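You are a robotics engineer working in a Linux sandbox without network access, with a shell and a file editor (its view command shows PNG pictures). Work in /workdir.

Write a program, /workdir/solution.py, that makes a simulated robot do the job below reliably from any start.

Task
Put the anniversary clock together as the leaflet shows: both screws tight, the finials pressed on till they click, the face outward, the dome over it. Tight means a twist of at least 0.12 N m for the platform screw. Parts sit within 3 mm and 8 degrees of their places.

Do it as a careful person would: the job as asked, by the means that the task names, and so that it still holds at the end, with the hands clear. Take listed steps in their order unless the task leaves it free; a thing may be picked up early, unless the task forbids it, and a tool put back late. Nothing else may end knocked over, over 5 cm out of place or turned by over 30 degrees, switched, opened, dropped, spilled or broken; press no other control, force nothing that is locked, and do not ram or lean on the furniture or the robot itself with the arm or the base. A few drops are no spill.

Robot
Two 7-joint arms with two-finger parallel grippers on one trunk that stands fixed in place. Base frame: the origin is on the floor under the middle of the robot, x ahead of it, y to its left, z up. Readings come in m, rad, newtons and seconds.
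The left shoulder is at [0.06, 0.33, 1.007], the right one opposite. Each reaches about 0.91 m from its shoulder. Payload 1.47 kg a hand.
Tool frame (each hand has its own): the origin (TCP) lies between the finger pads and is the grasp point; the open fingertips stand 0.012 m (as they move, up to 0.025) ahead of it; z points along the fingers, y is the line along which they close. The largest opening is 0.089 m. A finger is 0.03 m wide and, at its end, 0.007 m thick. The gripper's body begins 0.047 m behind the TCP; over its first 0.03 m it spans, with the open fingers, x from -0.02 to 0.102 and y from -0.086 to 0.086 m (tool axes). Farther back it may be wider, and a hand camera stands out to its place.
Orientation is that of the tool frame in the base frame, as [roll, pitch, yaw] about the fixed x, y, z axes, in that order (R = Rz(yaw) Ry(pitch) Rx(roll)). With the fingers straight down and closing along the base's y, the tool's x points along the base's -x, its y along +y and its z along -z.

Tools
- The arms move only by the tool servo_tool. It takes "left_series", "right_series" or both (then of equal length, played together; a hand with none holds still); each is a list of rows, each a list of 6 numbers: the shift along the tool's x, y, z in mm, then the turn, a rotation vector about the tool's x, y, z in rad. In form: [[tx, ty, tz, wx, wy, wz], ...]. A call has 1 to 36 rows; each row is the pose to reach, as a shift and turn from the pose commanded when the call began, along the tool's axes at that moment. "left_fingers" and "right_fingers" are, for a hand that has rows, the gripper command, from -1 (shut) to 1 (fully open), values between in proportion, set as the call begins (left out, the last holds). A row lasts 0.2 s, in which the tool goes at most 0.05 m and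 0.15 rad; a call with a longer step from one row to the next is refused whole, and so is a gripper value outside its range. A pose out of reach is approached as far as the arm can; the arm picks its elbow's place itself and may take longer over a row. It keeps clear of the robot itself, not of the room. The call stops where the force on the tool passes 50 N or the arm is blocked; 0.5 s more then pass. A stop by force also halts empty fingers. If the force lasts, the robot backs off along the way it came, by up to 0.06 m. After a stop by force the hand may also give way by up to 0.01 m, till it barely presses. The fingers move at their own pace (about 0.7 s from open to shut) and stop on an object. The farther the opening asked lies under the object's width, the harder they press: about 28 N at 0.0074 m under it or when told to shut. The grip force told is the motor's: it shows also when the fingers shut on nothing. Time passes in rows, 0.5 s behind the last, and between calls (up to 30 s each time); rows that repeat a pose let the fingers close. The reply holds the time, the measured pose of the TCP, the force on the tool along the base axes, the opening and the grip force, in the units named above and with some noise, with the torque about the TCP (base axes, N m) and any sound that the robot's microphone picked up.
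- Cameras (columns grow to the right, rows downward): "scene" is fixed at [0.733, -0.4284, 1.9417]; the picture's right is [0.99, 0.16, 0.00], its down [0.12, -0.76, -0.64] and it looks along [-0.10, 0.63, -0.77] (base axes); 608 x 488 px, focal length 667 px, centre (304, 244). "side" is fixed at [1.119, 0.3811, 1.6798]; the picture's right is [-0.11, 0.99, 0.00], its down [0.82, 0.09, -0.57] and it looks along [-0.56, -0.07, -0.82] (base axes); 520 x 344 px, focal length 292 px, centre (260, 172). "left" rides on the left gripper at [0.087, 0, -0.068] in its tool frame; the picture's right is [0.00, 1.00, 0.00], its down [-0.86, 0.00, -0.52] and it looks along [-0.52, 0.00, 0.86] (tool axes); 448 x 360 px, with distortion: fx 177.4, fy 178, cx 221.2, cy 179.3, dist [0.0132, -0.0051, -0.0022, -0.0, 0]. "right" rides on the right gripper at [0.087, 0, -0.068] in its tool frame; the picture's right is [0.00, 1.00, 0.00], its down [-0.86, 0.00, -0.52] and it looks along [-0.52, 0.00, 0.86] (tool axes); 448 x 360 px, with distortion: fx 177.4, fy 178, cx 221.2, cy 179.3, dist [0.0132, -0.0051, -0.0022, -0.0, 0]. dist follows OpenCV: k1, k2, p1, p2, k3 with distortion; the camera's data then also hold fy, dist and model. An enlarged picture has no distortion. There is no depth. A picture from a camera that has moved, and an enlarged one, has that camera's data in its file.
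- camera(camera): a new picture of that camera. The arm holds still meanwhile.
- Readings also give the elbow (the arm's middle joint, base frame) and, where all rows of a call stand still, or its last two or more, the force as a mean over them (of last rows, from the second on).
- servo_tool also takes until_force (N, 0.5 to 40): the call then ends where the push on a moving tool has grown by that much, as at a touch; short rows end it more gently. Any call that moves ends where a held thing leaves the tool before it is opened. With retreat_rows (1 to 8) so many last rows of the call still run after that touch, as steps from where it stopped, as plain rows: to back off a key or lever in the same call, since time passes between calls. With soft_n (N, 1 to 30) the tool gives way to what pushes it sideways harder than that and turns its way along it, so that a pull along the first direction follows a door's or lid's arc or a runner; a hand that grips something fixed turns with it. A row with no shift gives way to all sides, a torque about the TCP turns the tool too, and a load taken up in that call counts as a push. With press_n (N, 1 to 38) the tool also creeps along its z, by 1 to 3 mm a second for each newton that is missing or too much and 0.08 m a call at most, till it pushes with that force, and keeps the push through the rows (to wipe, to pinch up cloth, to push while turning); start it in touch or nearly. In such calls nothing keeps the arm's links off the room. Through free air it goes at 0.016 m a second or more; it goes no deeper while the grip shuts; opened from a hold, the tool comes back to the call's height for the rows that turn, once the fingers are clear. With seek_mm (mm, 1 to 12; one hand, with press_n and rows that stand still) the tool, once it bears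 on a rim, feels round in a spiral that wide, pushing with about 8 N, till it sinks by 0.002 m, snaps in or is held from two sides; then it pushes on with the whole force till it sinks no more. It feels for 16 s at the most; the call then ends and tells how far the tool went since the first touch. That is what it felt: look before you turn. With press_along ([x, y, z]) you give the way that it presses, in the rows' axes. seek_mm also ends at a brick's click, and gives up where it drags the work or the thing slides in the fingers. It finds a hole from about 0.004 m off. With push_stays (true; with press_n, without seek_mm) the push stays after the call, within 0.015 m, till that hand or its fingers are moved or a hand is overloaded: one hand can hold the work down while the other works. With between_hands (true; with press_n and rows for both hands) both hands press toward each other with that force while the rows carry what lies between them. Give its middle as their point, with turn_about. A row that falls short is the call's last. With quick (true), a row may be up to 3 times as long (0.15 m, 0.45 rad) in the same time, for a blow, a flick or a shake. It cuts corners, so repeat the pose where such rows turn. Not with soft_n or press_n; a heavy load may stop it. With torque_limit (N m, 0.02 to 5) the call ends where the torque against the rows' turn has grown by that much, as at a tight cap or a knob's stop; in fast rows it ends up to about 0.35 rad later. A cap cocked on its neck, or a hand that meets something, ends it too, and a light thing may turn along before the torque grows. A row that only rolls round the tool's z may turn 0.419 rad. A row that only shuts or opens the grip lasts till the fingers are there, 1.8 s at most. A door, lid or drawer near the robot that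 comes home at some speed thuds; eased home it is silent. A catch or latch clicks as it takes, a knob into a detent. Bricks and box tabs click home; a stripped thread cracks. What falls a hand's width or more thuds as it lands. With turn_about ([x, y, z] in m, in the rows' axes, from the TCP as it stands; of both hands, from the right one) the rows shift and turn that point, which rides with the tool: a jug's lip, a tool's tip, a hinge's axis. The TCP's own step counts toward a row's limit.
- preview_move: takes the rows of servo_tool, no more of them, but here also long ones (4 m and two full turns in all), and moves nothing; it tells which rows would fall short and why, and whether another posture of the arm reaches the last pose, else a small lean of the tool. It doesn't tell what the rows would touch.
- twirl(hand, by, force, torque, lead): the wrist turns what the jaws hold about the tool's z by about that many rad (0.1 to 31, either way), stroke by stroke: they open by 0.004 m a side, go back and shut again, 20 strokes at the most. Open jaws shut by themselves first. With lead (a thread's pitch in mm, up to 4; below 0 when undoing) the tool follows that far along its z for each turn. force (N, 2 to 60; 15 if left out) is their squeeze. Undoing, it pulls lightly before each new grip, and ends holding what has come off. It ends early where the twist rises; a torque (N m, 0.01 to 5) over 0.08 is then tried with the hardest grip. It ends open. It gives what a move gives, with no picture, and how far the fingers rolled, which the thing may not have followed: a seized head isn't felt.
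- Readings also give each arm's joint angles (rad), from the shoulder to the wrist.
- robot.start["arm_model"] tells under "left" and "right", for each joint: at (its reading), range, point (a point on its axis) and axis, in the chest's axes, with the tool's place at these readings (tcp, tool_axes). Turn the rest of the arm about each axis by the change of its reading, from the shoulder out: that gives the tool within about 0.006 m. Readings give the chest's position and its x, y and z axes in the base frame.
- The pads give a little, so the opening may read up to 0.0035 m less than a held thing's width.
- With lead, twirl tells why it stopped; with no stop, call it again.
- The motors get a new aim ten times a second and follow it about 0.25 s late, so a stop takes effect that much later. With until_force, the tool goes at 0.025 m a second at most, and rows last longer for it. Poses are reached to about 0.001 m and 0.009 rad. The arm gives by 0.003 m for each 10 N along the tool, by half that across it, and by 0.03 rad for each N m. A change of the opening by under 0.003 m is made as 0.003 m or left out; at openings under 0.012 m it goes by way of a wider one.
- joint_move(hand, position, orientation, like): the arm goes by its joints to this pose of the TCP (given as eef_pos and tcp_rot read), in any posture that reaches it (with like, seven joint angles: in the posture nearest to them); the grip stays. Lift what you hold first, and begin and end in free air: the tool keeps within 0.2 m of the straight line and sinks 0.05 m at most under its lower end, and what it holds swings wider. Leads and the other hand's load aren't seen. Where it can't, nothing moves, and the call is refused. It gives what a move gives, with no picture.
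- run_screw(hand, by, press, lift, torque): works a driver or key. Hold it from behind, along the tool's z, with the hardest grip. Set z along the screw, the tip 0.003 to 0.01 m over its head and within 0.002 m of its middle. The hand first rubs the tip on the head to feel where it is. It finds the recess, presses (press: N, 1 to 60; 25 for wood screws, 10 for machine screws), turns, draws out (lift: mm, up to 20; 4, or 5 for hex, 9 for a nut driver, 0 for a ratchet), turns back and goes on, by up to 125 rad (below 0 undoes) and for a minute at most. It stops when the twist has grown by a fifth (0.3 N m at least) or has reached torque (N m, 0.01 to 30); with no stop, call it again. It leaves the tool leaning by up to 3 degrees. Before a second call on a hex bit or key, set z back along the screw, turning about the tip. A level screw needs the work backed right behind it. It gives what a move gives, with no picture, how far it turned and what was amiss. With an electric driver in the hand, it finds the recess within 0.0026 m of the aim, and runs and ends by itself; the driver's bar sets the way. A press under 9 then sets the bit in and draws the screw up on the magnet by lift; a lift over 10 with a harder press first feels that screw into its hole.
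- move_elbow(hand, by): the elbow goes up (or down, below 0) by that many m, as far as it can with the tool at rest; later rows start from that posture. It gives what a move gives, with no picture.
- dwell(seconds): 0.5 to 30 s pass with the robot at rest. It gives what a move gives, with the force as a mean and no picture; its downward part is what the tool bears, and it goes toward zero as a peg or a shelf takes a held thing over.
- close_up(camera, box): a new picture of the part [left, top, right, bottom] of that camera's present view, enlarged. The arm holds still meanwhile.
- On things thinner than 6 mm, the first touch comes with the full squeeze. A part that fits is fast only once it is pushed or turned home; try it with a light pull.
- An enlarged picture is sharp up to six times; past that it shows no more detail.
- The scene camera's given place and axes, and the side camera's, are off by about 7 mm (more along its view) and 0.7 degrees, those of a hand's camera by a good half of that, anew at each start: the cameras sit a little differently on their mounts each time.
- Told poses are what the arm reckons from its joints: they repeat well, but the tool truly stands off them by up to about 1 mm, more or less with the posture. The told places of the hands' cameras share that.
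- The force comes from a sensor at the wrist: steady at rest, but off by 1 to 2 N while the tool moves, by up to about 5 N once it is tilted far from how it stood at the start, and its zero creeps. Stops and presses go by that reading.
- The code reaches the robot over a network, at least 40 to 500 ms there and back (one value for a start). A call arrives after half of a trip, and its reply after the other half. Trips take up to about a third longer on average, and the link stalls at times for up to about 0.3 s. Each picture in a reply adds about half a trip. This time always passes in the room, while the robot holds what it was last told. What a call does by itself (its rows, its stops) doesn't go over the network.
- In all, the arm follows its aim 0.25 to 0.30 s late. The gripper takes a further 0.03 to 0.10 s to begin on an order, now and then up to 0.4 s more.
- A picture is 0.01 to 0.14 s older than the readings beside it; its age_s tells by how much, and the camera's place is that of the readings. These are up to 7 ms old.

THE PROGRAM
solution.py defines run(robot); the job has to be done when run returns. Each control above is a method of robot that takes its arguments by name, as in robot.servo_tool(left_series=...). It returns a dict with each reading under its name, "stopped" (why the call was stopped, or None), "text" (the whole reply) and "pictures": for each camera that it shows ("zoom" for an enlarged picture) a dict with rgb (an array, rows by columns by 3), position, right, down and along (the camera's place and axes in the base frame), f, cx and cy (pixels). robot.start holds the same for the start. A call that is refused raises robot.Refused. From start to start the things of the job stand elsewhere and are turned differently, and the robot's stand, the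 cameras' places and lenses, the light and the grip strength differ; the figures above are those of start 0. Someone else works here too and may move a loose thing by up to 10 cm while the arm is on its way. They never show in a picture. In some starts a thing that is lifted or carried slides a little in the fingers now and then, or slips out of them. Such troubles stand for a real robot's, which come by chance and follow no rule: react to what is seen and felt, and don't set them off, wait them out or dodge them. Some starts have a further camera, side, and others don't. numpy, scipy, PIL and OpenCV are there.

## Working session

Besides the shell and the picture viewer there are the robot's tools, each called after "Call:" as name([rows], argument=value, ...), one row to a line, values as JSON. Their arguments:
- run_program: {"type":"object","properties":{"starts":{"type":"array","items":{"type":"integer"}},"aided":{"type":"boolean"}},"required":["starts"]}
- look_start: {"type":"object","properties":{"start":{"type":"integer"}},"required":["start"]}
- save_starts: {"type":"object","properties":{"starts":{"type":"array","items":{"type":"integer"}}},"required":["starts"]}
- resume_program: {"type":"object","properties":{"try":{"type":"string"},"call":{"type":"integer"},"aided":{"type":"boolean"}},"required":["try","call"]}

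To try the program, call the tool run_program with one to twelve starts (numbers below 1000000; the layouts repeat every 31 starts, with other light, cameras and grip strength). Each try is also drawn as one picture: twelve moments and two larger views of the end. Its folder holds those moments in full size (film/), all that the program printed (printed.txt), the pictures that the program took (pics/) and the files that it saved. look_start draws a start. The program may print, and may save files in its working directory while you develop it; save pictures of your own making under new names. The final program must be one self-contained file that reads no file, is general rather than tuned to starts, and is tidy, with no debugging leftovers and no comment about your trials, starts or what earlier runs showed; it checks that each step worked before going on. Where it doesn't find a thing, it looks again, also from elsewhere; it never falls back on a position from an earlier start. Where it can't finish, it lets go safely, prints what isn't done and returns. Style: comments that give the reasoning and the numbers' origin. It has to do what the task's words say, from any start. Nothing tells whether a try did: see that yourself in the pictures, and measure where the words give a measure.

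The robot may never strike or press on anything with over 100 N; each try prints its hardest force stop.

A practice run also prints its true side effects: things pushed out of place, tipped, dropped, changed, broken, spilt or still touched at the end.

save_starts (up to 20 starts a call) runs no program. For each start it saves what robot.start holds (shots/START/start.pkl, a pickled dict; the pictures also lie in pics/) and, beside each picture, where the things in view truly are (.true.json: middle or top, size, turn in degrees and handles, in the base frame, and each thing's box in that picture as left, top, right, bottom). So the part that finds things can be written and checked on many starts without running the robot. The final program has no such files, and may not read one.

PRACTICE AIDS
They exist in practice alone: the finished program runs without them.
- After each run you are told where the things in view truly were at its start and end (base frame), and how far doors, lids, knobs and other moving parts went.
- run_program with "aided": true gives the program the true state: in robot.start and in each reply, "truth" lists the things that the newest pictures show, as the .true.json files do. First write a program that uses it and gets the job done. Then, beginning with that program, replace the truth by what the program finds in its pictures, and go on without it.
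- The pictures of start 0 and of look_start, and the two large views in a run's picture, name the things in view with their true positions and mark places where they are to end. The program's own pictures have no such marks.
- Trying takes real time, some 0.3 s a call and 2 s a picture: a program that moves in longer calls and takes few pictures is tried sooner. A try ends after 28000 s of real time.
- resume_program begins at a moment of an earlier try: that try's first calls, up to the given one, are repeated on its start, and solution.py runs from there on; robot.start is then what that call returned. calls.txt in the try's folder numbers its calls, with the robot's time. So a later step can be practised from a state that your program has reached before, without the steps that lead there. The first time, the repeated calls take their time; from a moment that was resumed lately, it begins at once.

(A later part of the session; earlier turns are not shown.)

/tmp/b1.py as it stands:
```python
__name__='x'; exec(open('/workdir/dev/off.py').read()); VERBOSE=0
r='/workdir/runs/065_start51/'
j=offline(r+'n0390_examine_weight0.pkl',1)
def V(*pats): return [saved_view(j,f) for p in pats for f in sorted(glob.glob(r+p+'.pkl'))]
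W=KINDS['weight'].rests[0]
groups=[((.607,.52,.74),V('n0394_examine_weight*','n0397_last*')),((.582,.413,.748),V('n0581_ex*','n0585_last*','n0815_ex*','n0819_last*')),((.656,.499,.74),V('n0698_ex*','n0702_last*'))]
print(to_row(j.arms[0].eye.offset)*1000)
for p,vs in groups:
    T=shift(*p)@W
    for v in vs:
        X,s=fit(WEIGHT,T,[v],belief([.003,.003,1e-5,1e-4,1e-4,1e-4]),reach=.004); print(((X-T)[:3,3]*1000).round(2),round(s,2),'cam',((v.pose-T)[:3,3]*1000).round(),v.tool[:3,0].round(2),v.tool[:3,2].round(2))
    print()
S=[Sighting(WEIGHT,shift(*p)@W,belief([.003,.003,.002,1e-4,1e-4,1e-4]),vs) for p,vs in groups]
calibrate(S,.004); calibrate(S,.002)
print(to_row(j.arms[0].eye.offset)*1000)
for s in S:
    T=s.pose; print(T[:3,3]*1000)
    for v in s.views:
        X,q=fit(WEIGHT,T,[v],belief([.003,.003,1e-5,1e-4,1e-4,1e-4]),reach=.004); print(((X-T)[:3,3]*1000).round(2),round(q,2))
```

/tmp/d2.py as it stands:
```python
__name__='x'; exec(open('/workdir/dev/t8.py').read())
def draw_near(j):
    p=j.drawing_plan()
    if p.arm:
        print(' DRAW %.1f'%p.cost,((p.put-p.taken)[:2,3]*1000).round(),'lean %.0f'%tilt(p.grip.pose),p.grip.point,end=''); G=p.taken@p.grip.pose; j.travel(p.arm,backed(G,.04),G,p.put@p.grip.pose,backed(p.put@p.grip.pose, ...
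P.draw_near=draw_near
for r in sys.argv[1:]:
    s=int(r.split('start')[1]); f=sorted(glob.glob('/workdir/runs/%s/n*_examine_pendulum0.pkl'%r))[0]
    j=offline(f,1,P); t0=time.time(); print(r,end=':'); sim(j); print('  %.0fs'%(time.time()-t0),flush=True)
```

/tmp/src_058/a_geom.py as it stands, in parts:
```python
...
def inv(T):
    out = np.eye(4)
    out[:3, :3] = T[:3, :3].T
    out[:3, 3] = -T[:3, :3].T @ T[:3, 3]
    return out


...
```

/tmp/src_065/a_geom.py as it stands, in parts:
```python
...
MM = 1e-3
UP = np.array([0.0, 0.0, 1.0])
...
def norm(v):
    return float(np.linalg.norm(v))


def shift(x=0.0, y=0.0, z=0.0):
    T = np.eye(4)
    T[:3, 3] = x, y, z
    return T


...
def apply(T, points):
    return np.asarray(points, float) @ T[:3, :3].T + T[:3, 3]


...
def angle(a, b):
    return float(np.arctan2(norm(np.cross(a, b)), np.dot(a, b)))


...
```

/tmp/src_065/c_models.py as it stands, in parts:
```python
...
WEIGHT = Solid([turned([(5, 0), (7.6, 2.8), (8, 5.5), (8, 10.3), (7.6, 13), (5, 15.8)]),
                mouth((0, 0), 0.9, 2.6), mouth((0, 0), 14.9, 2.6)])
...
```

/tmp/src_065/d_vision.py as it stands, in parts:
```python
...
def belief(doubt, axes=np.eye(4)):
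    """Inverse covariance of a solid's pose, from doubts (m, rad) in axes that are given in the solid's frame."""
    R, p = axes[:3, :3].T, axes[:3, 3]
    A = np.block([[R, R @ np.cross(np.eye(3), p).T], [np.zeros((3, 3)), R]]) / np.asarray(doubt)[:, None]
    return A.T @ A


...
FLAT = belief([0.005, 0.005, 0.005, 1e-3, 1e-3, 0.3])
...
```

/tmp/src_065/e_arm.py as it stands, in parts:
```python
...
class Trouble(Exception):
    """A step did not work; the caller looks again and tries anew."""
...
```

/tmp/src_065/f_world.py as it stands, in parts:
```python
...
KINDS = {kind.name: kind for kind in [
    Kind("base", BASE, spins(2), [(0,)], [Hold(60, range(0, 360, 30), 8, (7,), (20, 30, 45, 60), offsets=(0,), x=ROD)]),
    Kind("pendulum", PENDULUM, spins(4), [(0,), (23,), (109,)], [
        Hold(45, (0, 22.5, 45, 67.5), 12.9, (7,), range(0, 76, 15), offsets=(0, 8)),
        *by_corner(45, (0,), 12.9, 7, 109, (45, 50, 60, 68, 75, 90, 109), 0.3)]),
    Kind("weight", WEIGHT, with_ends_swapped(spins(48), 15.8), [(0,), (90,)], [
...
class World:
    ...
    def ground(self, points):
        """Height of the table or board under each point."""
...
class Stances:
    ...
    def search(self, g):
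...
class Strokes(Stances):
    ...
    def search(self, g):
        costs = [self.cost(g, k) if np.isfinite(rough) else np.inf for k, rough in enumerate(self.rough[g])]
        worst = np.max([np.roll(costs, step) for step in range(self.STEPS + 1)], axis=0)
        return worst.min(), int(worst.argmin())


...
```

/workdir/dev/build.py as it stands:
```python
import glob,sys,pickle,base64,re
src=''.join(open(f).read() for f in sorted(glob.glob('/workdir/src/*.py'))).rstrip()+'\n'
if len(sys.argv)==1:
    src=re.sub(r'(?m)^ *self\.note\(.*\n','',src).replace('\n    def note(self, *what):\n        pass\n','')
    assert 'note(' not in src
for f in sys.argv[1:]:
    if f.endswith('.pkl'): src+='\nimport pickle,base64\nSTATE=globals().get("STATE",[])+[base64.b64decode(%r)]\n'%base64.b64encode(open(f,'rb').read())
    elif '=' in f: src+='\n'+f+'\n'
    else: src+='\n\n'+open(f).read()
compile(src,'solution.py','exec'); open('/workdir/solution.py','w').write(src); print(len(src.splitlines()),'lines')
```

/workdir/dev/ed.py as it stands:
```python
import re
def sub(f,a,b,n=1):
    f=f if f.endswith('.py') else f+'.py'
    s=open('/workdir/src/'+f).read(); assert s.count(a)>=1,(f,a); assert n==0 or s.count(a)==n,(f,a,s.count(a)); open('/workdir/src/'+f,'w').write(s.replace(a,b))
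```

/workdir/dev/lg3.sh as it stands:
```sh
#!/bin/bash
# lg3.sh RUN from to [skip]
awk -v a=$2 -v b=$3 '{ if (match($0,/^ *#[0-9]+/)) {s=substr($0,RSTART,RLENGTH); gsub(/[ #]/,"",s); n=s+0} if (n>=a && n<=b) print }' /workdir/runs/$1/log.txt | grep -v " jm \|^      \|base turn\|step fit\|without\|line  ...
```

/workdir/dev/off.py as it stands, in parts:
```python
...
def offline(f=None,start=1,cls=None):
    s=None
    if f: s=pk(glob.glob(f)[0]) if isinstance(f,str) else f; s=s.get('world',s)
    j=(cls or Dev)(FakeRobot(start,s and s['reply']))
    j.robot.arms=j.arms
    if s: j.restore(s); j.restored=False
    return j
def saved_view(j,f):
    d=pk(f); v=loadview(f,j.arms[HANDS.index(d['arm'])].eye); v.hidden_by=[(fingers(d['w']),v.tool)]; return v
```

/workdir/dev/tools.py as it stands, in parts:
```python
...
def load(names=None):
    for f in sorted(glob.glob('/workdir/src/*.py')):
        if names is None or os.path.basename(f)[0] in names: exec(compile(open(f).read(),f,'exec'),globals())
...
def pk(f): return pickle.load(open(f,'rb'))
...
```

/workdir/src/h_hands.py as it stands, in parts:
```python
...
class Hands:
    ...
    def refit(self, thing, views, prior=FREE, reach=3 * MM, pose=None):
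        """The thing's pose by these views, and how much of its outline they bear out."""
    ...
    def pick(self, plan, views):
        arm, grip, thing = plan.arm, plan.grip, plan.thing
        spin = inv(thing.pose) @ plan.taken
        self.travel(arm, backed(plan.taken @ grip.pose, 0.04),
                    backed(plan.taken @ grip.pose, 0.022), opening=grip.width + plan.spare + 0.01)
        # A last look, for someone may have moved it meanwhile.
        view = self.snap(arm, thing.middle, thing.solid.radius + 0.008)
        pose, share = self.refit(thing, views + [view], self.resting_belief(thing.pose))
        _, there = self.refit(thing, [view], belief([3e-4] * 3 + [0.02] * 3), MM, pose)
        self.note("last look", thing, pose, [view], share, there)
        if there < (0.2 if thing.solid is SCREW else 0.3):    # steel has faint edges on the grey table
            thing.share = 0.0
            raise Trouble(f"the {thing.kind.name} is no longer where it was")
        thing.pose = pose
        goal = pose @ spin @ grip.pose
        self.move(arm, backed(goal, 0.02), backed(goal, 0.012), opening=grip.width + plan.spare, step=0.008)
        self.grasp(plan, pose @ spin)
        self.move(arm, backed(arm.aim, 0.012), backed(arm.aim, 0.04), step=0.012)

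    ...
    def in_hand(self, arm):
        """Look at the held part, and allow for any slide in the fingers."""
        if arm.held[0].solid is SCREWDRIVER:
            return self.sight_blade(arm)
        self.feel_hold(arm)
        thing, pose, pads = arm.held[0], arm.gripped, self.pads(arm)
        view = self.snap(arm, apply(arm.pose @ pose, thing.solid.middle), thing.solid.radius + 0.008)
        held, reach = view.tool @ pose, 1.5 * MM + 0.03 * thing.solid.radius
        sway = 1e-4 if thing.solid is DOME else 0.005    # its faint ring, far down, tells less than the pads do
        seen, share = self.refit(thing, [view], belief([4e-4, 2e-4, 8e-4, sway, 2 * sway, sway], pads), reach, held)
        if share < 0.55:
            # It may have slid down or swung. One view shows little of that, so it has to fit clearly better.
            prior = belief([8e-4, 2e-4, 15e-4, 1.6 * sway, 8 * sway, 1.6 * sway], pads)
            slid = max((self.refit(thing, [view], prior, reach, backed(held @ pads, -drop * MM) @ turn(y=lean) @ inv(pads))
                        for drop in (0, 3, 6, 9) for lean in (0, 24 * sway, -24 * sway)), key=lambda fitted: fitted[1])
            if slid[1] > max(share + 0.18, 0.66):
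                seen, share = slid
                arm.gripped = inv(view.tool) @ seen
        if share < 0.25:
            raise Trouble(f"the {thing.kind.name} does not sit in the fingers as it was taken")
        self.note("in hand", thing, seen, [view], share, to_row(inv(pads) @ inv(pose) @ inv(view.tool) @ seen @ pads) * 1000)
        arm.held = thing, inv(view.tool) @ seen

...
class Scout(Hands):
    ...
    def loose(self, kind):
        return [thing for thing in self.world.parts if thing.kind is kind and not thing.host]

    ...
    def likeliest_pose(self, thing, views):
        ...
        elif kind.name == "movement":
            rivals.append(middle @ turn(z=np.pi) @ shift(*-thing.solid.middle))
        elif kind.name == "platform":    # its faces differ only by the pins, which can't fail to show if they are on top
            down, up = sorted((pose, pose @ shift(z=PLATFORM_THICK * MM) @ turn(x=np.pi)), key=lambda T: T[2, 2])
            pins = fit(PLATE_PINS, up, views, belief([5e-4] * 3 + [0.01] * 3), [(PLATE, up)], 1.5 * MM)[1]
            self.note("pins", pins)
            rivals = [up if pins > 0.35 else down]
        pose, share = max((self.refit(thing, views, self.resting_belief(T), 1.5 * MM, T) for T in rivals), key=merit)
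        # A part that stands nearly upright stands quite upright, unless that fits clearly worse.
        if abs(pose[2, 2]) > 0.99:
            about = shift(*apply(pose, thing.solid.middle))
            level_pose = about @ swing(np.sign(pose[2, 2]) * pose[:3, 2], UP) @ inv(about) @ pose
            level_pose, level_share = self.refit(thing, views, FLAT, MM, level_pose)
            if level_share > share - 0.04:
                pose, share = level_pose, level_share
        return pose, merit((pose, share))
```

```bash
cd /workdir; cat src/d_vision.py
```

```text
# ---------------------------------------------------------------- pictures and fitting solids to them

class View:
    """An undistorted picture. told is the camera's pose as the robot gives it; eye.offset corrects it."""

    def __init__(self, picture, eye):
        self.eye, self.hidden_by = eye, []
        self.f, self.centre = picture["f"], np.array([picture["cx"], picture["cy"]])
        self.told = frame(picture["position"], picture["along"], np.asarray(picture["right"], float))
        self.tool, self.rgb = self.told @ inv(CAMERA_MOUNT), picture["rgb"]
        self.size = np.array(self.rgb.shape[1::-1])
        self.smooth = cv2.GaussianBlur(self.rgb.astype(np.float32), (0, 0), 0.8)
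        r, g, b = cv2.split(self.smooth)
        # Ratios, so that shade leaves the two hues alone; the constants keep near-black quiet.
        self.tones = cv2.merge([(g - b) / (g + b + 16), np.log(g + 16) / 4, (r - g) / (r + g + 16)])

    @property
    def pose(self):
        return self.told @ self.eye.offset

    def pixels(self, points):
        """Pixels of points that are given in the camera's frame."""
        return self.centre + self.f * points[..., :2] / np.maximum(points[..., 2:], 1e-3)

    def project(self, points):
        return self.pixels(apply(inv(self.pose), points))

    def rays(self, pixels):
        d = np.c_[(np.atleast_2d(pixels) - self.centre) / self.f, np.ones(len(np.atleast_2d(pixels)))]
        return d / np.linalg.norm(d, axis=1, keepdims=True) @ self.pose[:3, :3].T

    def inside(self, pixels, margin=0):
        return ((pixels >= margin) & (pixels <= self.size - 1 - margin)).all(-1)


class Eye:
    """How a camera truly sits on its mount, and how red the bare table looks to it."""

    def __init__(self):
        self.offset, self.table_red = np.eye(4), 0.0


def first_hits(view, pixels, placed):
    """For each pixel the nearest of the (solid, pose) pairs' pieces: its running number, stuff and distance."""
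    rays, origin = view.rays(pixels), view.pose[:3, 3]
    depth, stuff = [np.full(len(rays), 1e3)], [NOTHING]
    for solid, T in placed:
        local_origin, local_rays = apply(inv(T), origin), rays @ T[:3, :3]
        # A countersunk mouth lies a little inside its piece, and still shows.
        depth += [p.entry(local_origin, local_rays) - 2 * MM * (p.stuff == HOLE) for p in solid.pieces]
        stuff += [p.stuff for p in solid.pieces]
    nearest = np.argmin(depth, axis=0)
    return nearest - 1, np.array(stuff)[nearest], np.min(depth, axis=0)


def outline(view, solid, T, others, spacing):
    """Visible points on the borders of a solid's pieces: place, outward normal, stuff within and without."""
    to_camera = inv(view.pose) @ T
    places, normals, owners = [], [], []
    for k, piece in enumerate(solid.pieces):
        uv = view.pixels(apply(to_camera, piece.points))
        ring = cv2.convexHull(uv.astype(np.float32), returnPoints=False)[:, 0]
        after = np.roll(ring, -1)
        sides = uv[after] - uv[ring]
        lengths = np.maximum(np.hypot(*sides.T), 1e-9)
        ends = np.cumsum(lengths)
        s = np.linspace(0, ends[-1], int(np.clip(ends[-1] / spacing, 8, 400)), endpoint=False) + 0.5
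        i = np.minimum(np.searchsorted(ends, s), len(ring) - 1)
        share = (1 - (ends[i] - s) / lengths[i])[:, None]
        places.append(piece.points[ring[i]] * (1 - share) + piece.points[after[i]] * share)
        normals.append(sides[i, ::-1] * [1, -1] / lengths[i, None])
        owners.append(np.full(len(s), k))
    places, normals, owners = np.vstack(places), np.vstack(normals), np.concatenate(owners)
    uv = view.pixels(apply(to_camera, places))
    keep = view.inside(uv, 3)
    places, normals, owners, uv = places[keep], normals[keep], owners[keep], uv[keep]
    n = len(uv)
    piece, stuff, depth = first_hits(view, np.vstack([uv - normals, uv + 2 * normals]),
                                     [(solid, T), *others, *view.hidden_by])
    foreign_in_front = (piece[n:] >= len(solid.pieces)) & (depth[n:] < depth[:n] + 2 * MM)
    shows = (stuff[:n] != stuff[n:]) | (depth[n:] > depth[:n] + 6 * MM) & (piece[n:] >= len(solid.pieces))
    keep = (piece[:n] == owners) & shows & (stuff[:n] != OTHER) & ~foreign_in_front
    return places[keep], normals[keep], stuff[:n][keep], stuff[n:][keep]


def edge_strength(change, within, without):
    """How well each outward change of (yellow, light, red) suits a border between these stuffs."""
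    yellow, light, red = change[..., 0], change[..., 1], change[..., 2]
    any_change = np.sqrt(yellow ** 2 + light ** 2 + red ** 2)
    within, without = within[:, None], without[:, None]
    return np.select(
        [within == without, within == HOLE, without == HOLE, within == BRASS, within == BLACK, within == BLUE,
         without == BRASS, (within == WOOD) & (without == BLUE)],
        [any_change / 2, light, -light, -yellow, light, yellow, yellow, -yellow], any_change)


def changes_across(image, uv, normals, steps):
    """How the image changes along each normal at these steps (pixels), as a mean of three lanes."""
    steps = np.r_[steps[0] - 1, steps, steps[-1] + 1]
    profile = 0
    for aside in (-1.2, 0, 1.2):
        at = (uv + aside * normals[:, ::-1] * [1, -1])[:, None] + steps[:, None] * normals[:, None]
        profile = profile + cv2.remap(image, at.astype(np.float32), None, cv2.INTER_LINEAR,
                                      borderMode=cv2.BORDER_REPLICATE) / 3
    return profile[:, 2:] - profile[:, :-2]


def best_peak(strength, steps, merit):
    """Place (to a fraction of a step) and height of each row's peak of highest merit."""
    a, b, c = strength[:, :-2], strength[:, 1:-1], strength[:, 2:]
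    merit = np.where((b >= a) & (b > c), merit[:, 1:-1], 0)
    i, k = np.arange(len(strength)), merit.argmax(1)
    a, b, c = a[i, k], b[i, k], c[i, k]
    fine = np.clip(0.5 * (a - c) / np.minimum(a - 2 * b + c, -1e-9), -0.5, 0.5)
    return steps[1:-1][k] + fine, np.where(merit[i, k] > 0, b, 0)


def find_edges(view, uv, normals, within, without, reach):
    """Offset (pixels, along the normal) and strength of the likeliest edge within reach of each point."""
    steps = np.arange(-reach - 1, reach + 2.0)
    strength = edge_strength(changes_across(view.tones, uv, normals, steps), within, without)
    # Strong edges count alike (0.08 is a clear one), so that of two the nearer is taken.
    offset, strength = best_peak(strength, steps, np.tanh(strength / 0.08) * np.exp(-0.8 * (steps / reach) ** 2))
    # Ratios draw a blurred edge toward its dark side, so its exact place is taken from the plain
    # colours: for brass from the blue, of which brass has little in light and shade alike.
    steps = np.arange(-3.0, 4.0)
    change = changes_across(view.smooth, uv + offset[:, None] * normals, normals, steps)
    plain = np.where(((within == BRASS) & (without != BRASS))[:, None], change[..., 2], np.linalg.norm(change, axis=2))
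    fine, height = best_peak(plain, steps, plain)
    return offset + np.where(height > 4, fine, 0), strength


def edge_equations(view, T, border, reach):
    """Residuals, weights and their derivatives by the solid's pose and by the camera's offset."""
    places, normals, within, without = border
    to_camera = inv(view.pose) @ T
    P = apply(to_camera, places)
    uv = view.pixels(P)
    offset, strength = find_edges(view, uv, normals, within, without, reach)
    slope = np.c_[normals, -((uv - view.centre) * normals).sum(1) / view.f] * view.f / P[:, 2:]
    local = slope @ to_camera[:3, :3]
    weight = np.clip((strength - 0.012) / 0.04, 0, 1)
    return offset, weight, np.c_[local, np.cross(places, local)], -np.c_[slope, np.cross(P, slope)]


def pixels_per_metre(view, point):
    return view.f / max(apply(inv(view.pose), point)[2], 0.02)


def belief(doubt, axes=np.eye(4)):
    """Inverse covariance of a solid's pose, from doubts (m, rad) in axes that are given in the solid's frame."""
    R, p = axes[:3, :3].T, axes[:3, 3]
    A = np.block([[R, R @ np.cross(np.eye(3), p).T], [np.zeros((3, 3)), R]]) / np.asarray(doubt)[:, None]
    return A.T @ A


FREE = belief([0.005, 0.005, 0.005, 0.3, 0.3, 0.3])
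FLAT = belief([0.005, 0.005, 0.005, 1e-3, 1e-3, 0.3])


def weighed_edges(view, T, solid, border, reach, progress):
    """Edge equations of one view, looking less far for edges as the fit goes on.

    All points of a view err together by about 0.06 mm or 0.2 pixels, however many there are.
    """
    scale = pixels_per_metre(view, apply(T, solid.middle))
    far = max(reach * scale, 3)
    span = int(min(far * (3 / far) ** progress, 40))
    offset, weight, by_pose, by_eye = edge_equations(view, T, border, span)
    found = (np.abs(offset) < max(1.5, 0.25 * MM * scale)) & (weight > 0.15)
    weight = weight / (1 + (offset / (0.3 * span)) ** 2) * 2 / (max(len(weight), 40) * max(0.2, 6e-5 * scale) ** 2)
    return offset, weight, by_pose, by_eye, found


def fit(solid, T, views, prior=FREE, others=(), reach=3 * MM, rounds=4, spacing=5):
    """Move a solid from T till its outline lies on the edges in the views.

    Returns the pose, and the share of the outline that has an edge under it.
    """
    guess, share = T, 0.0
    for k in range(rounds):
        borders = [(v, outline(v, solid, T, others, spacing)) for v in views]
        borders = [(v, b) for v, b in borders if len(b[0]) > 3]
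        if not borders:
            return T, 0.0
        for _ in range(3):
            H, g, hits = prior.copy(), -prior @ to_row(inv(guess) @ T), []
            for view, border in borders:
                offset, weight, J, _, found = weighed_edges(view, T, solid, border, reach, k / max(rounds - 1, 1))
                H += J.T @ (J * weight[:, None])
                g += J.T @ (weight * offset)
                hits.append(found)
            T = T @ from_row(np.linalg.solve(H, g))
            share = float(np.concatenate(hits).mean())
    return T, share


def dial_shows(view, T, others):
    """From 1 if the side of the face in view has the colour that it should have at this pose, to -1 if it has the other's."""
    facing = unit(view.pose[:3, 3] - apply(T, FACE.middle)) @ -T[:3, 1]
    disc = [(x, -1.5 * np.sign(facing), 27 + z) for x in range(-14, 15, 2) for z in range(-14, 15, 2)]
    pixels = view.project(apply(T, np.array(disc) * MM))
    piece = first_hits(view, pixels, [(FACE, T), *others, *view.hidden_by])[0]
    pixels = pixels[view.inside(pixels) & (piece >= 0) & (piece < len(FACE.pieces))].astype(int)
    # Yellowness is about 0 on the white dial and 0.4 on brass.
    whiteness = np.clip((0.2 - view.tones[pixels[:, 1], pixels[:, 0], 0]) / 0.12, -1, 1)
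    return facing * whiteness.sum() / len(disc)


class Sighting:
    """A solid, its pose as far as it is known, and views that show it."""

    def __init__(self, solid, pose, prior, views):
        self.solid, self.pose, self.guess, self.prior, self.views = solid, pose, pose, prior, views


def calibrate(sightings, reach, rounds=6):
    """Fit the cameras' offsets on their mounts together with the poses of things that they saw."""
    eyes = list({view.eye: None for sighting in sightings for view in sighting.views})
    slot = {unknown: np.arange(6 * k, 6 * k + 6) for k, unknown in enumerate(eyes + sightings)}
    mount = belief([0.004, 0.004, 0.006, 0.007, 0.007, 0.007])
    for k in range(rounds):
        H, g = np.zeros((6 * len(slot),) * 2), np.zeros(6 * len(slot))
        for unknown, prior, error in ([(eye, mount, eye.offset) for eye in eyes]
                                      + [(s, s.prior, inv(s.guess) @ s.pose) for s in sightings]):
            H[np.ix_(slot[unknown], slot[unknown])], g[slot[unknown]] = prior, -prior @ to_row(error)
        for s in sightings:
            for view in s.views:
                border = outline(view, s.solid, s.pose, (), 6)
                if len(border[0]) > 3:
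                    offset, weight, by_pose, by_eye, _ = weighed_edges(view, s.pose, s.solid, border, reach,
                                                                       k / (rounds - 1))
                    J, both = np.c_[by_pose, by_eye], np.r_[slot[s], slot[view.eye]]
                    H[np.ix_(both, both)] += J.T @ (J * weight[:, None])
                    g[both] += J.T @ (weight * offset)
        step = np.linalg.solve(H, g)
        for s in sightings:
            s.pose = s.pose @ from_row(step[slot[s]])
        for eye in eyes:
            eye.offset = eye.offset @ from_row(step[slot[eye]])
```

```bash
cd /workdir; export OMP_NUM_THREADS=1 OPENBLAS_NUM_THREADS=1
python /tmp/b1.py; grep -h "bases" runs/06[2-5]_start*/log.txt | cut -c1-220 | head -30
```

```text
[-2.45  2.29 -2.33 -7.68  5.1   9.14]
[-0.32 -1.91  0.  ] 0.89 cam [ 10. -81. 136.] [ 0.96 -0.26 -0.02] [ 0.12  0.51 -0.85]
[ 1.68 -1.65  0.  ] 0.95 cam [-67.  53. 133.] [-0.02  0.98  0.19] [ 0.49  0.17 -0.85]
[-0.33 -0.13  0.  ] 0.94 cam [ 72.  29. 139.] [0.94 0.33 0.  ] [ 0. -0. -1.]
[-0.31  0.76  0.  ] 0.77 cam [ 87. -59. 101.] [ 0.79 -0.56 -0.23] [-0.19  0.13 -0.97]

[ 0.04 -2.36 -0.  ] 0.88 cam [ 49. -70. 134.] [ 0.98 -0.12  0.17] [ 0.21  0.48 -0.85]
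[ 0.06 -0.22  0.  ] 0.92 cam [ 33.  80. 133.] [0.77 0.63 0.01] [ 0.2  -0.22 -0.95]
[ 1.06 -1.27  0.  ] 0.96 cam [  4.  73. 120.] [ 0.12  0.99 -0.  ] [ 0. -0. -1.]
[ 0.05 -2.11 -0.  ] 0.9 cam [ 50. -70. 133.] [ 0.98 -0.12  0.17] [ 0.21  0.48 -0.85]
[-0.05 -0.22  0.  ] 0.94 cam [ 33.  80. 133.] [0.77 0.63 0.02] [ 0.2  -0.22 -0.95]
[-0.07  0.51  0.  ] 0.96 cam [ 75. -56. 120.] [ 0.8  -0.6   0.01] [ 0.   -0.01 -1.  ]

[ 0.47 -1.69  0.  ] 0.86 cam [  8. -81. 138.] [ 0.95 -0.31 -0.01] [ 0.15  0.5  -0.85]
[ 1.81 -0.54  0.  ] 0.66 cam [-75.  46. 132.] [ 0.01  0.99 -0.13] [ 0.51 -0.12 -0.85]
[ 0.64 -0.55  0.  ] 0.92 cam [ 62.  52. 141.] [ 0.78  0.63 -0.  ] [ 0.   -0.01 -1.  ]
[0.29 0.38 0.  ] 0.97 cam [ 70. -26. 122.] [ 0.93 -0.38  0.01] [ 0.   -0.01 -1.  ]

[-4.1   0.58  0.2  -6.14 15.26 -5.9 ]
[607.74 520.26 738.15]
[ 0.03 -0.04  0.  ] 0.9
[ 1.94 -0.61  0.  ] 0.92
[-0.    0.17 -0.  ] 0.86
[-0.19 -0.02 -0.  ] 0.9
[582.95 412.53 745.22]
[ 0.07 -0.21  0.  ] 0.92
[0.04 0.06 0.  ] 0.94
[-0.03 -0.14  0.  ] 0.97
[0.1  0.05 0.  ] 0.92
[-0.06  0.06  0.  ] 0.93
[-0.6   0.44  0.  ] 0.93
[657.62 499.15 738.35]
[0.04 0.04 0.  ] 0.89
[ 0.06 -0.26  0.  ] 0.86
[-0.08  0.2  -0.  ] 0.87
[-0.01 -0.07 -0.  ] 0.85
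#128 t=139 bases [0.32 0.17 0.05] 3 [array([-0.32,  2.44,  1.52, -3.55,  0.41,  1.46]), array([-1.38,  2.5 , -3.95,  4.38, -4.35, -3.29])]
#126 t=122 bases [ 0.25  0.61 -0.29] 3 [array([-1.98,  2.77,  1.52, -8.3 , -0.83, -0.91]), array([ 0.16,  1.21,  2.  , -0.32, -3.1 ,  0.77])]
#133 t=123 bases [-0.02  0.4  -0.51] 3 [array([-1.86,  0.58,  5.65, -1.15,  7.4 ,  1.9 ]), array([-0.16, -4.12, -3.94, -2.93,  1.92, -5.19])]
#129 t=111 bases [-0.21  0.22 -0.35] 3 [array([-0.04,  2.24,  2.8 , -1.92,  6.13,  3.58]), array([ 0.7 ,  0.48,  1.62,  3.1 ,  2.44, -1.65])]
#123 t=99 bases [-0.44 -0.41 -0.68] 3 [array([ 3.24,  0.24,  8.47,  0.57, -4.01, -0.32]), array([ 0.2 ,  0.93,  2.39, -4.11, 14.32,  5.84])]
#131 t=111 bases [ 0.01  0.43 -0.52] 3 [array([ 2.45,  1.57,  6.68, -1.81,  9.2 , -2.79]), array([-1.47, -0.16, -4.73, -0.33,  4.75,  0.02])]
#126 t=104 bases [ 0.41 -0.14 -0.44] 3 [array([  0.85,   0.87,   7.92,   0.28, -12.15,  -4.06]), array([-0.51,  1.01, -9.8 ,  2.61,  2.04,  4.42])]
#137 t=95 bases [-0.77  1.16 -0.68] 3 [array([ 0.74, -0.17,  4.46,  9.76,  0.82, -1.93]), array([ -0.15,  -3.95, -11.27,  -1.19,   6.33,  -7.35])]
#128 t=110 bases [-1.09 -0.06 -1.77] 3 [array([-3.81,  1.54, 13.27, -5.08,  2.89,  3.94]), array([ 0.1 , -0.33, -3.7 ,  6.11, -2.91,  4.7 ])]
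#139 t=113 bases [ 0.53 -0.16 -0.16] 3 [array([ 5.81,  3.5 ,  4.71, -6.12,  6.26,  3.87]), array([-2.9 , -3.88,  1.57,  0.59, -1.95, -0.31])]
#130 t=164 bases [ 0.52 -0.76 -1.24] 3 [array([ 1.69, -0.26,  4.21,  2.89,  0.13,  5.45]), array([ 2.41, -1.06,  5.7 ,  3.36,  2.36, -7.15])]
#115 t=138 bases [-0.63  0.3  -0.68] 3 [array([-1.74,  2.04, -3.44,  3.78,  5.5 ,  0.45]), array([-0.93,  0.82,  1.06, -5.74, -0.79,  3.47])]
#124 t=124 bases [-0.15  0.26 -0.24] 3 [array([ -1.7 ,  -2.3 , -11.18,   3.07,  -1.52,  11.04]), array([ 1.62, -2.31, -0.3 , -5.05, -1.54,  4.72])]
#137 t=163 bases [-0.33  0.56 -0.26] 3 [array([ 4.03, -0.79, -0.9 , 14.92,  2.69, -0.08]), array([-3.22,  4.49, -0.63, -3.74, 15.24,  4.55])]
#128 t=108 bases [ 0.14 -0.54 -0.49] 3 [array([-1.42, -0.78, -5.95, -0.2 , -5.47, -2.28]), array([-3.49, -4.72, -0.84,  5.97,  6.15,  5.66])]
#118 t=126 bases [ 0.59  2.01 -0.12] 3 [array([-0.07,  0.77,  7.35, -3.82, -3.42,  4.  ]), array([  0.72,   3.97,   0.34,  -7.41,   3.56, -12.58])]
#130 t=130 bases [0.24 0.57 1.  ] 3 [array([-0.69,  0.41, -2.41,  1.07,  1.74, -1.36]), array([-1.27,  1.96, -1.96,  1.52, -3.65,  0.65])]
#122 t=114 bases [-0.14  0.6  -0.25] 3 [array([-1.62,  1.41, 15.56, -0.64, -4.05,  7.35]), array([-2.72,  0.62,  3.32, -4.27, -1.69, -6.36])]
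#109 t=105 bases [ 0.22  0.06 -0.99] 3 [array([ 2.74, -2.3 , -0.33,  6.94, -6.3 ,  4.09]), array([-0.44, -0.84,  3.82, -8.37,  5.32,  1.14])]
#123 t=100 bases [ 0.13 -1.17  0.16] 3 [array([-2.45,  2.29, -2.33, -7.68,  5.1 ,  9.14]), array([ 0.44, -1.22,  3.49, -0.05,  5.09,  0.96])]
#135 t=96 bases [-0.2   0.04 -0.44] 3 [array([-2.82,  0.81, -7.96,  6.36,  1.21, -1.46]), array([-0.85, -2.36, -3.92, -2.45,  4.56,  0.59])]
#122 t=116 bases [-1.01  0.55 -1.7 ] 3 [array([-1.95, -1.12, -3.13,  4.82,  3.09, -1.41]), array([ -0.6 ,  -1.91,  -0.34,  -5.28,   0.04, -11.09])]
#135 t=117 bases [ 0.42 -0.77  0.5 ] 3 [array([-2.95,  0.47,  2.97, -0.68, -0.45,  6.41]), array([-3.24, -2.31,  8.72, -1.5 ,  0.63,  3.3 ])]
#117 t=120 bases [ 0.01 -0.77 -0.67] 3 [array([ 3.15, -0.5 ,  5.36,  1.97,  5.57,  3.64]), array([-0.41,  0.79,  4.28,  0.95,  0.37, -5.87])]
```

```bash
cd /workdir; export OMP_NUM_THREADS=1 OPENBLAS_NUM_THREADS=1
(UPTO=5 python /tmp/d2.py 065_start28 065_start29 065_start30 065_start51 062_start40 063_start21 > /tmp/o1.txt 2>&1 & UPTO=5 python /tmp/d2.py 065_start57 065_start56 065_start66 065_start69 063_start20 063_start26 > /tmp/o2.txt 2>&1; wait); cat /tmp/o1.txt /tmp/o2.txt | cut -c1-520
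```

```text
065_start28:Traceback (most recent call last):
  File "/tmp/d2.py", line 9, in <module>
    j=offline(f,1,P); t0=time.time(); print(r,end=':'); sim(j); print('  %.0fs'%(time.time()-t0),flush=True)
                                                        ~~~^^^
  File "<string>", line 51, in sim
  File "/workdir/src/i_job.py", line 389, in bring
    if len(self.loose(kind)) < len(seats) and self.search_seats(seats) or kind.name == "pendulum" and self.draw_near():
                                                                                                      ~~~~~~~~~~~~~~^^
  File "/tmp/d2.py", line 3, in draw_near
    p=j.drawing_plan()
  File "/workdir/src/i_job.py", line 292, in drawing_plan
    length = min(beyond + 0.03, 0.043 - norm(base.middle - self.home))    # with its drift, it stays within 5 cm
                                             ~~~~~~~~~~~~^~~~~~~~~~~
TypeError: unsupported operand type(s) for -: 'float' and 'NoneType'
065_start57:Traceback (most recent call last):
  File "/tmp/d2.py", line 9, in <module>
    j=offline(f,1,P); t0=time.time(); print(r,end=':'); sim(j); print('  %.0fs'%(time.time()-t0),flush=True)
                                                        ~~~^^^
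  File "<string>", line 51, in sim
  File "/workdir/src/i_job.py", line 389, in bring
    if len(self.loose(kind)) < len(seats) and self.search_seats(seats) or kind.name == "pendulum" and self.draw_near():
                                                                                                      ~~~~~~~~~~~~~~^^
  File "/tmp/d2.py", line 3, in draw_near
    p=j.drawing_plan()
  File "/workdir/src/i_job.py", line 292, in drawing_plan
    length = min(beyond + 0.03, 0.043 - norm(base.middle - self.home))    # with its drift, it stays within 5 cm
                                             ~~~~~~~~~~~~^~~~~~~~~~~
TypeError: unsupported operand type(s) for -: 'float' and 'NoneType'
```

```bash
cd /workdir; export OMP_NUM_THREADS=1 OPENBLAS_NUM_THREADS=1
cat > /tmp/e4.py <<'E'
exec(open('/workdir/dev/ed.py').read())
sub('h_hands','''        _, there = self.refit(thing, [view], belief([3e-4] * 3 + [0.02] * 3), MM, pose)
''','''        _, there = self.refit(thing, [view], belief([3e-4] * 3 + [0.02] * 3), MM, pose)
        # The arm errs differently in each posture; where the views disagree, the one from the grip's posture counts.
        nearby, better = self.refit(thing, [view], belief([0.0015, 0.0015, 2e-4] + [0.01] * 3, inv(pose) @ shift(*thing.middle)), pose=pose)
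        if better > max(0.6, there + 0.2):
            self.note("disagree", there, better, (nearby - pose)[:3, 3] * 1000)
            pose, there = nearby, better
''')
sub('h_hands','''        if share < 0.25:
            raise Trouble(f"the {thing.kind.name} does not sit''','''        if share < (0.42 if thing.solid is WEIGHT else 0.25):    # a weight is nearly a ball, and half fits anyhow
            raise Trouble(f"the {thing.kind.name} does not sit''')
sub('h_hands','''        # A part that stands nearly upright stands quite upright, unless that fits clearly worse.
''','''        if kind.name == "weight" and abs(pose[2, 2]) < 0.99:    # views that disagree by a millimetre can make it seem to lie
            place = apply(pose, WEIGHT.middle)
            standing = self.refit(thing, views, FLAT, pose=shift(*place[:2], self.world.ground(place)) @ kind.rests[0])[0]
            as_lying, as_standing = (np.mean([self.refit(thing, [view], belief([0.0012] * 3 + [0.01] * 3), pose=T)[1] for view in views])
                                     for T in (pose, standing))
            self.note("lying?", share, as_lying, as_standing)
            if as_standing > as_lying + 0.05:
                return standing, as_standing
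        # A part that stands nearly upright stands quite upright, unless that fits clearly worse.
''')
E
python /tmp/e4.py;  python dev/build.py dev/dbg.py KEEP=1 MAXT=12
sed -i 's/    p=j.drawing_plan()/    j.home=j.base.middle if j.home is None else j.home; p=j.drawing_plan()/; s/j.leeway-=norm((p.put-p.taken)\[:2,3\]); //' /tmp/d2.py
cat > /tmp/b2.py <<'E'
__name__='x'; exec(open('/workdir/dev/off.py').read()); VERBOSE=0
import re
class Q(Dev):
    def note(j,*a):
        if a[0]=='lying?': j.said=a[1:]
for r in sys.argv[1:]:
    seen=0
    for f in sorted(glob.glob('/workdir/runs/%s/n*_examine_weight0.pkl'%r)):
        n=os.path.basename(f)[:5]; j=offline(f,1,Q); vs=[saved_view(j,g) for g in sorted(glob.glob('/workdir/runs/%s/%s_examine_weight*.pkl'%(r,n)))]
        d=pk(f)
        if not seen: print(list(d))
        seen=1
        break
E
python /tmp/b2.py 065_start51; sed -n '/def note/,/def state/p' dev/dbg.py | head -60; grep "examine weight\|examine.*weight" runs/065_start51/log.txt | head -5 | cut -c1-200
```

```text
3295 lines
['rgb', 'f', 'c', 'told', 'off', 'red', 'arm', 'w', 'world', 'T', 'T0', 'name', 'held']
    def note(self,tag,*a):
        if tag=='survey':
            for k,v in enumerate(a[0]):
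                cv2.imwrite('n%04d_pan%d.jpg'%(self.robot.n,k),overlay(v,[t.placed for t in self.world.things]))
                if globals().get('KEEP'): self.dump('n%04d_pan%d'%(self.robot.n,k),v)
            a=['table %.4f'%self.world.table]+['\n      %s %s t%.0f'%(p.kind.name,(p.middle*1000).round(0),np.degrees(angle(p.pose[:3,2],UP))) for p in self.world.parts if not p.host]
        if tag=='plan':
            p=a[-1]; a=a[:-1]+(p.arm and p.arm.name,p.cost,'direct' if p.seat else 'staged',p.grip and to_row(inv(p.grip.pose))*1000)
        if tag=='step' and self.base and LOG: self.save(''.join(c for c in a[0].replace('fit the','').replace('to go','') if c.isalnum()))
        if len(a)>=3 and isinstance(a[0],Thing):
            th,T,views=a[:3]; nm=th.kind.name if th.kind else 'bit'
            others=self.world.near(th.middle,th.solid.radius+.06,[th]+[x.held[0] for x in self.arms if x.held]) if th.kind else ()
            for k,v in enumerate(views):
                f='n%04d_%s_%s%d'%(self.robot.n,tag.replace(' ',''),nm,k)
                cv2.imwrite(f+'.jpg',overlay(v,[(th.solid,T)],others))
                if globals().get('KEEP'): self.dump(f,v,T=T,T0=th.pose,name=nm,held=[(x.held[0].kind.name,x.held[1]) for x in self.arms if x.held])
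            a=(nm,(apply(T,th.solid.middle)*1000).round(1),'tilt %.1f'%np.degrees(angle(T[:3,2],UP)))+a[3:]
        log('#%d t=%.0f'%(self.robot.n,self.link.reply['t']),tag,*[round(float(x),4) if isinstance(x,float) else x for x in a])
    def free_hands(self):
        import sys
        if sys.exc_info()[1]: log('TROUBLE',sys.exc_info()[1],[f.name for f in traceback.extract_tb(sys.exc_info()[2])]); self.ntroubles=getattr(self,'ntroubles',0)+1
        if sys.exc_info()[1] and not isinstance(sys.exc_info()[1],Trouble): log('BUG',traceback.format_exc()); print('BUG')
        super().free_hands()
        if getattr(self,'ntroubles',0)>=globals().get('MAXT',99): self.TRIES=0
    def state(self):
#390 t=338 examine weight [606.7 517.6 748.6] tilt 0.0 0.5096
#394 t=345 examine weight [607.5 519.1 749.8] tilt 73.4 0.4526
#581 t=559 examine weight [581.4 411.6 754.3] tilt 0.0 0.7701
#695 t=686 examine weight [657.6 498.4 748.3] tilt 76.2 0.526
#698 t=692 examine weight [657.2 498.9 749.1] tilt 0.0 0.6166
```

```bash
cd /workdir; export OMP_NUM_THREADS=1 OPENBLAS_NUM_THREADS=1
(UPTO=5 python /tmp/d2.py 065_start28 065_start29 065_start30 065_start51 062_start40 063_start21 > /tmp/o1.txt 2>&1 & UPTO=5 python /tmp/d2.py 065_start57 065_start56 065_start66 065_start69 063_start20 063_start26 > /tmp/o2.txt 2>&1; wait); cat /tmp/o1.txt /tmp/o2.txt | cut -c1-520
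```

```text
Still running in the background as job /tmp/bash_jobs.1000/10a9c3f089d2 (pid 17519).
```

```bash
cat /tmp/o1.txt /tmp/o2.txt | cut -c1-520
```

```text
065_start28: DRAW 0.5 [-29.  12.] lean 160 [0.04 0.   0.06] weight l6.9(t91>90 h0 [676. 203.]) weight l7.3(t90>90 h0 [612. 205.]) weig l3.1 weig l3.6  521s
065_start29: weight l6.4(t90>90 h0 [611. 284.])  108s
065_start57:  88s
065_start56: weight l7.0(t90>90 h0 [612. 195.]) weight l7.4(t90>90 h0 [555. 174.])  438s
```

```bash
kill -- -$(cat /tmp/bash_jobs.1000/10a9c3f089d2/pid); cd /workdir; export OMP_NUM_THREADS=1 OPENBLAS_NUM_THREADS=1
cat > /tmp/b2.py <<'E'
__name__='x'; exec(open('/workdir/dev/off.py').read()); VERBOSE=0
for r in sys.argv[1:]:
    out=[]
    for f in sorted(glob.glob('/workdir/runs/%s/n*_examine_weight0.pkl'%r)):
        d=pk(f); pose=d['T']
        if abs(pose[2,2])>.99: continue
        n=os.path.basename(f)[:5]; j=offline(f,1); views=[saved_view(j,g) for g in sorted(glob.glob('/workdir/runs/%s/%s_examine_weight*.pkl'%(r,n)))]
        thing=min(j.loose(KINDS['weight']),key=lambda t:norm(t.pose[:3,3]-d['T0'][:3,3])); place=apply(pose,WEIGHT.middle)
        standing = j.refit(thing, views, FLAT, pose=shift(*place[:2], j.world.ground(place)) @ thing.kind.rests[0])[0]
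        a,b=(np.mean([j.refit(thing, [view], belief([0.0012] * 3 + [0.01] * 3), pose=T)[1] for view in views]) for T in (pose, standing))
        out.append('%s:t%.0f %.2f/%.2f%s'%(n[1:],np.degrees(angle(pose[:3,2],UP)),a,b,'***'*(b>a+.05)))
    print(r,' '.join(out),flush=True)
E
(timeout 200 python /tmp/b2.py 065_start51 065_start28 065_start29 065_start30 063_start26 & timeout 200 python /tmp/b2.py 065_start56 065_start57 065_start66 065_start69 063_start20 062_start40; wait) 2>&1 | cut -c1-600
```

```text
065_start56 
Traceback (most recent call last):
  File "/tmp/b2.py", line 11, in <module>
    out.append('%s:t%.0f %.2f/%.2f%s'%(n[1:],np.degrees(angle(pose[:3,2],UP)),a,b,'***'*(b>a+.05)))
                                                                                  ~~~~~^^~~~~~~~~
TypeError: can't multiply sequence by non-int of type 'numpy.bool'
Traceback (most recent call last):
  File "/tmp/b2.py", line 11, in <module>
    out.append('%s:t%.0f %.2f/%.2f%s'%(n[1:],np.degrees(angle(pose[:3,2],UP)),a,b,'***'*(b>a+.05)))
                                                                                  ~~~~~^^~~~~~~~~
TypeError: can't multiply sequence by non-int of type 'numpy.bool'
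```

```bash
cd /workdir; n=$(grep -n "step fit the face" runs/065_start28/log.txt | head -1); echo $n; a=$(echo $n | sed 's/.*#\([0-9]*\).*/\1/'); W=170 dev/lg3.sh 065_start28 $a $((a+130)); grep -h "line up" runs/065_start28/log.txt | awk -v a=$a '{s=$1; gsub(/#/,"",s); if (s+0>=a && s+0<a+60) print}'; ls runs/065_start28 | grep "face\|host_mov" | grep jpg | head -30
```

```text
636:#1205 t=1883 step fit the face (1 to go)
#1205 confirm finial [690.2 80.3 887.8] tilt 0.7 0.7292 [-0.17 -0.28 0.44 -1.77 13.2 -0. ]
#1205 plan face left 0.9278 left 1.1839 direct [ -19.87 0. 59.25 -2081.73 2081.73 -274.06]
#1213 examine face [764.9 315.8 777.1] tilt 0.0 0.7857
#1213 plan face left 0.9278 left 1.3101 direct [ 9. 0. 60.68 -2221.44 -2221.44 0. ]
#1217 last look face [765. 316. 776.8] tilt 0.0 0.8282 0.989
#1220 grip face 0.0496 0.05 [-0.24 -0.2 0.23 3.54 -0.11 3.63]
#1226 in hand face [673.2 66.3 901.7] tilt 0.3 0.6957 [-0.07 0.06 -0.4 -2.24 4.12 -0.54]
#1228 host movement [674.8 74.2 857. ] tilt 0.1 0.7414 [ 1.38 -0.95 -0.04 0.08 0.46 2.76]
#1234 lowered False [ 0.22 0.21 -4.8 ] [ 0.3 -0.6 -0.2]
TROUBLE the face does not sit in the fingers as it was taken 'bring', 'insert', 'in_hand']
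#1242 set down False [-0.41 -0.06 -3.13]
#1327 survey table 0.7405 
#1229 t=1917 line up [ 0.22 -2.37 12.58]
#1230 t=1919 line up [ 0.82 -7.29  6.6 ]
#1231 t=1920 line up [ -2.45   5.63 -21.21]
#1232 t=1923 line up [ 0.91  3.5  -1.92]
#1233 t=1924 line up [ 0.31 -0.35  0.08]
n0972_host_movement0.jpg
n0988_host_movement0.jpg
n1027_host_movement0.jpg
n1126_host_movement0.jpg
n1142_host_movement0.jpg
n1181_host_movement0.jpg
n1213_examine_face0.jpg
n1213_examine_face1.jpg
n1217_lastlook_face0.jpg
n1226_inhand_face0.jpg
n1228_host_movement0.jpg
n1356_examine_face0.jpg
n1356_examine_face1.jpg
n1360_lastlook_face0.jpg
n1481_examine_face0.jpg
n1481_examine_face1.jpg
n1485_lastlook_face0.jpg
n1599_examine_face0.jpg
n1599_examine_face1.jpg
n1603_lastlook_face0.jpg
n1717_examine_face0.jpg
n1717_examine_face1.jpg
n1721_lastlook_face0.jpg
n1842_examine_face0.jpg
n1842_examine_face1.jpg
n1846_lastlook_face0.jpg
n1962_examine_face0.jpg
n1962_examine_face1.jpg
n1965_lastlook_face0.jpg
n2073_examine_face0.jpg
```

```bash
cd /workdir; export OMP_NUM_THREADS=1 OPENBLAS_NUM_THREADS=1; sed -i "s/'\*\*\*'\*(b>a+.05)/'***'*int(b>a+.05)/" /tmp/b2.py
python - <<'E'
import pickle,numpy as np
np.set_printoptions(precision=3,suppress=True,linewidth=200)
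Q=pickle.load(open('/workdir/runs/065_start28/q.pkl','rb'))
for q in Q:
    if 1221<=q[0]<=1236: print(*[np.round(x,3) if isinstance(x,(list,np.ndarray,tuple)) else x for x in q])
E
grep -n "q.pkl" -B12 dev/dbg.py | head -50; grep -h "line up" runs/06[0-5]_start*/log.txt | python -c "
import sys,re,numpy as np
v=np.array([[float(x) for x in re.search(r'\[(.*)\]',l).group(1).split()] for l in sys.stdin]); n=np.linalg.norm(v,axis=1); print(len(v),(n>1.5).sum(),(n>3).sum(),(n>6).sum())"; grep "line up" runs/06[0-5]_start*/log.txt | python -c "
import sys,re,numpy as np
for l in sys.stdin:
    if np.linalg.norm([float(x) for x in re.search(r'\[(.*)\]',l).group(1).split()])>2: print(l.strip()[5:])"
(timeout 200 python /tmp/b2.py 065_start51 065_start28 065_start29 065_start30 063_start26 & timeout 200 python /tmp/b2.py  065_start57 065_start66 065_start69 063_start20 062_start40; wait) 2>&1 | cut -c1-600
```

```text
24-                h=a.get('hand','left'); log('   #%d REFUSED'%s.n,k,e,np.array(a.get('like',0)),'from',s.last[h+'_joint angles'],np.array(a.get('position',0)),'other',s.last[HANDS[h=='left']+'_eef_pos']); raise
25-            if out.get('truth'): s.truth=out['truth']
26-            if k=='joint_move':
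27-                h=a['hand']; d=np.array(out[h+'_joint angles'])-a['like']; log('   #%d jm'%s.n,h,'dt %.1f'%(out['t']-s.last['t']),'dq %.2f'%np.abs(np.array(a['like'])-s.last[h+'_joint angles']).max(),'dp %.2f'%norm(np.array(a['position'])-s.last[h+'_eef_pos']),'miss %.2f %.1f'%(norm(d),1000*norm(np.array(a['position'])-out[h+'_eef_pos'])),np.array(a['like']).round(1),out['stopped'] or '',out.get('heard') or '')
28-            elif k not in('close_up','servo_tool','camera','dwell'): log('   #%d'%s.n,k,a,'->',{q:v for q,v in out.items() if not q.startswith(('left','right','chest','text','pictures','truth'))})
29-            elif out.get('heard') or (out.get('stopped') and 'until_force' not in a): log('   #%d'%s.n,k,'heard',out.get('heard'),'stopped',out.get('stopped'))
30-            if any('out of reach' in q for q in out) or 'blocked' in str(out.get('stopped')):
31-                h=a.get('hand') or ('left' if 'left_series' in a else 'right')
32-                log('   #%d SHORT'%s.n,h,'pos',out[h+'_eef_pos'],'rot',out[h+'_tcp_rot'],'q',out[h+'_joint angles'],'elbow',out[h+'_elbow'],'rows',len(a.get(h+'_series',[])),np.round(a.get(h+'_series',[[0]])[-1],2),'from',s.last[h+'_eef_pos'],s.last[h+'_tcp_rot'],s.last[h+'_joint angles'])
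33-            if k in('servo_tool','joint_move','twirl','move_elbow'):
34-                h=a.get('hand') or ('left' if 'left_series' in a else 'right')
35-                QL.append((s.n,h,k,a.get(h+'_series'),*[[r[h+'_'+x] for x in('eef_pos','tcp_rot','joint angles','elbow')] for r in(s.last,out)]))
36:                if len(QL)%20==0: pickle.dump(QL,open('q.pkl','wb'))
--
84-def begin(cls,robot):
85-    r=Counted(robot); s=min(map(pickle.loads,STATE),key=lambda s:sum(norm(np.array(s['reply'][h+'_eef_pos'])-robot.start[h+'_eef_pos']) for h in HANDS)) if 'STATE' in globals() else None
86-    if s: r.n=globals().get("CALL0",s["n"]); r.start=dict(r.start); r.start['arm_model']=s['arm_model']; r.start['pictures']={h:dict(s['lens'][h],rgb=np.zeros((360,448,3),np.uint8)) for h in HANDS}
87-    j=cls(r); j.seats=[q for q in j.seats if q.kind.name not in globals().get('SKIP',())]
88-    if s: j.restore(s)
89-    return j
90-def run(robot):
91-    t0=time.time(); j=begin(Dev,robot)
92-    try: j.work()
93-    except Exception: print(traceback.format_exc()[-200:]); log(traceback.format_exc())
94-    try: j.finish()
95-    except Exception: log(traceback.format_exc())
96:    pickle.dump(QL,open('q.pkl','wb')); print('calls',j.robot.n,'t %.0f real %.0f'%(j.link.reply['t'],time.time()-t0))
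1927 34 14 9
060_start14/log.txt:#1088 t=1432 line up [-0.33  0.19 -4.8 ]
060_start14/log.txt:#1089 t=1434 line up [-0.28  0.41 -2.05]
060_start19/log.txt:#1297 t=2108 line up [0.49 0.32 2.7 ]
061_start31/log.txt:#1086 t=1650 line up [2.37 0.41 8.65]
061_start31/log.txt:#1087 t=1651 line up [2.02 1.81 0.85]
061_start31/log.txt:#1232 t=1791 line up [ 0.44 -0.09  4.94]
061_start37/log.txt:#1179 t=1693 line up [ 2.21 -1.19 11.86]
061_start37/log.txt:#1180 t=1694 line up [ 4.   -3.98  9.37]
061_start37/log.txt:#1181 t=1696 line up [ -7.55   5.69 -25.35]
062_start50/log.txt:#1201 t=1714 line up [ 0.49 -1.48 12.22]
062_start50/log.txt:#1202 t=1716 line up [ 3.09 -1.6   6.63]
062_start50/log.txt:#1203 t=1717 line up [3.01 2.65 1.24]
062_start50/log.txt:#1204 t=1719 line up [1.94 2.61 0.06]
065_start28/log.txt:#1229 t=1917 line up [ 0.22 -2.37 12.58]
065_start28/log.txt:#1230 t=1919 line up [ 0.82 -7.29  6.6 ]
065_start28/log.txt:#1231 t=1920 line up [ -2.45   5.63 -21.21]
065_start28/log.txt:#1232 t=1923 line up [ 0.91  3.5  -1.92]
065_start57 0369:t95 0.94/0.37
065_start66 0213:t81 0.12/0.04 0217:t60 0.07/0.03
065_start69 0234:t93 0.83/0.36
065_start51 0394:t73 0.56/0.92*** 0695:t76 0.55/0.85*** 0936:t96 0.50/0.91*** 1163:t78 0.54/0.88***
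065_start28 
063_start20 0267:t143 0.95/0.94 0379:t81 0.04/0.02 0383:t92 0.12/0.10 1050:t95 0.45/0.48 1951:t22 0.93/0.83
065_start29 0266:t90 0.86/0.39 0294:t84 0.89/0.34 0465:t83 0.90/0.33 0610:t18 0.07/0.03 0615:t17 0.06/0.02
062_start40 0209:t89 0.80/0.39 0251:t81 0.63/0.42
065_start30 0149:t88 0.90/0.32 0175:t84 0.92/0.34
063_start26 0169:t86 0.91/0.35Traceback (most recent call last):
  File "<stdin>", line 5, in <module>
    return _wrapfunc(a, 'round', decimals=decimals, out=out)
    return _wrapit(obj, method, *args, **kwds)
    conv = _array_converter(obj)
ValueError: setting an array element with a sequence. The requested array has an inhomogeneous shape after 1 dimensions. The detected shape was (4,) + inhomogeneous part.
```

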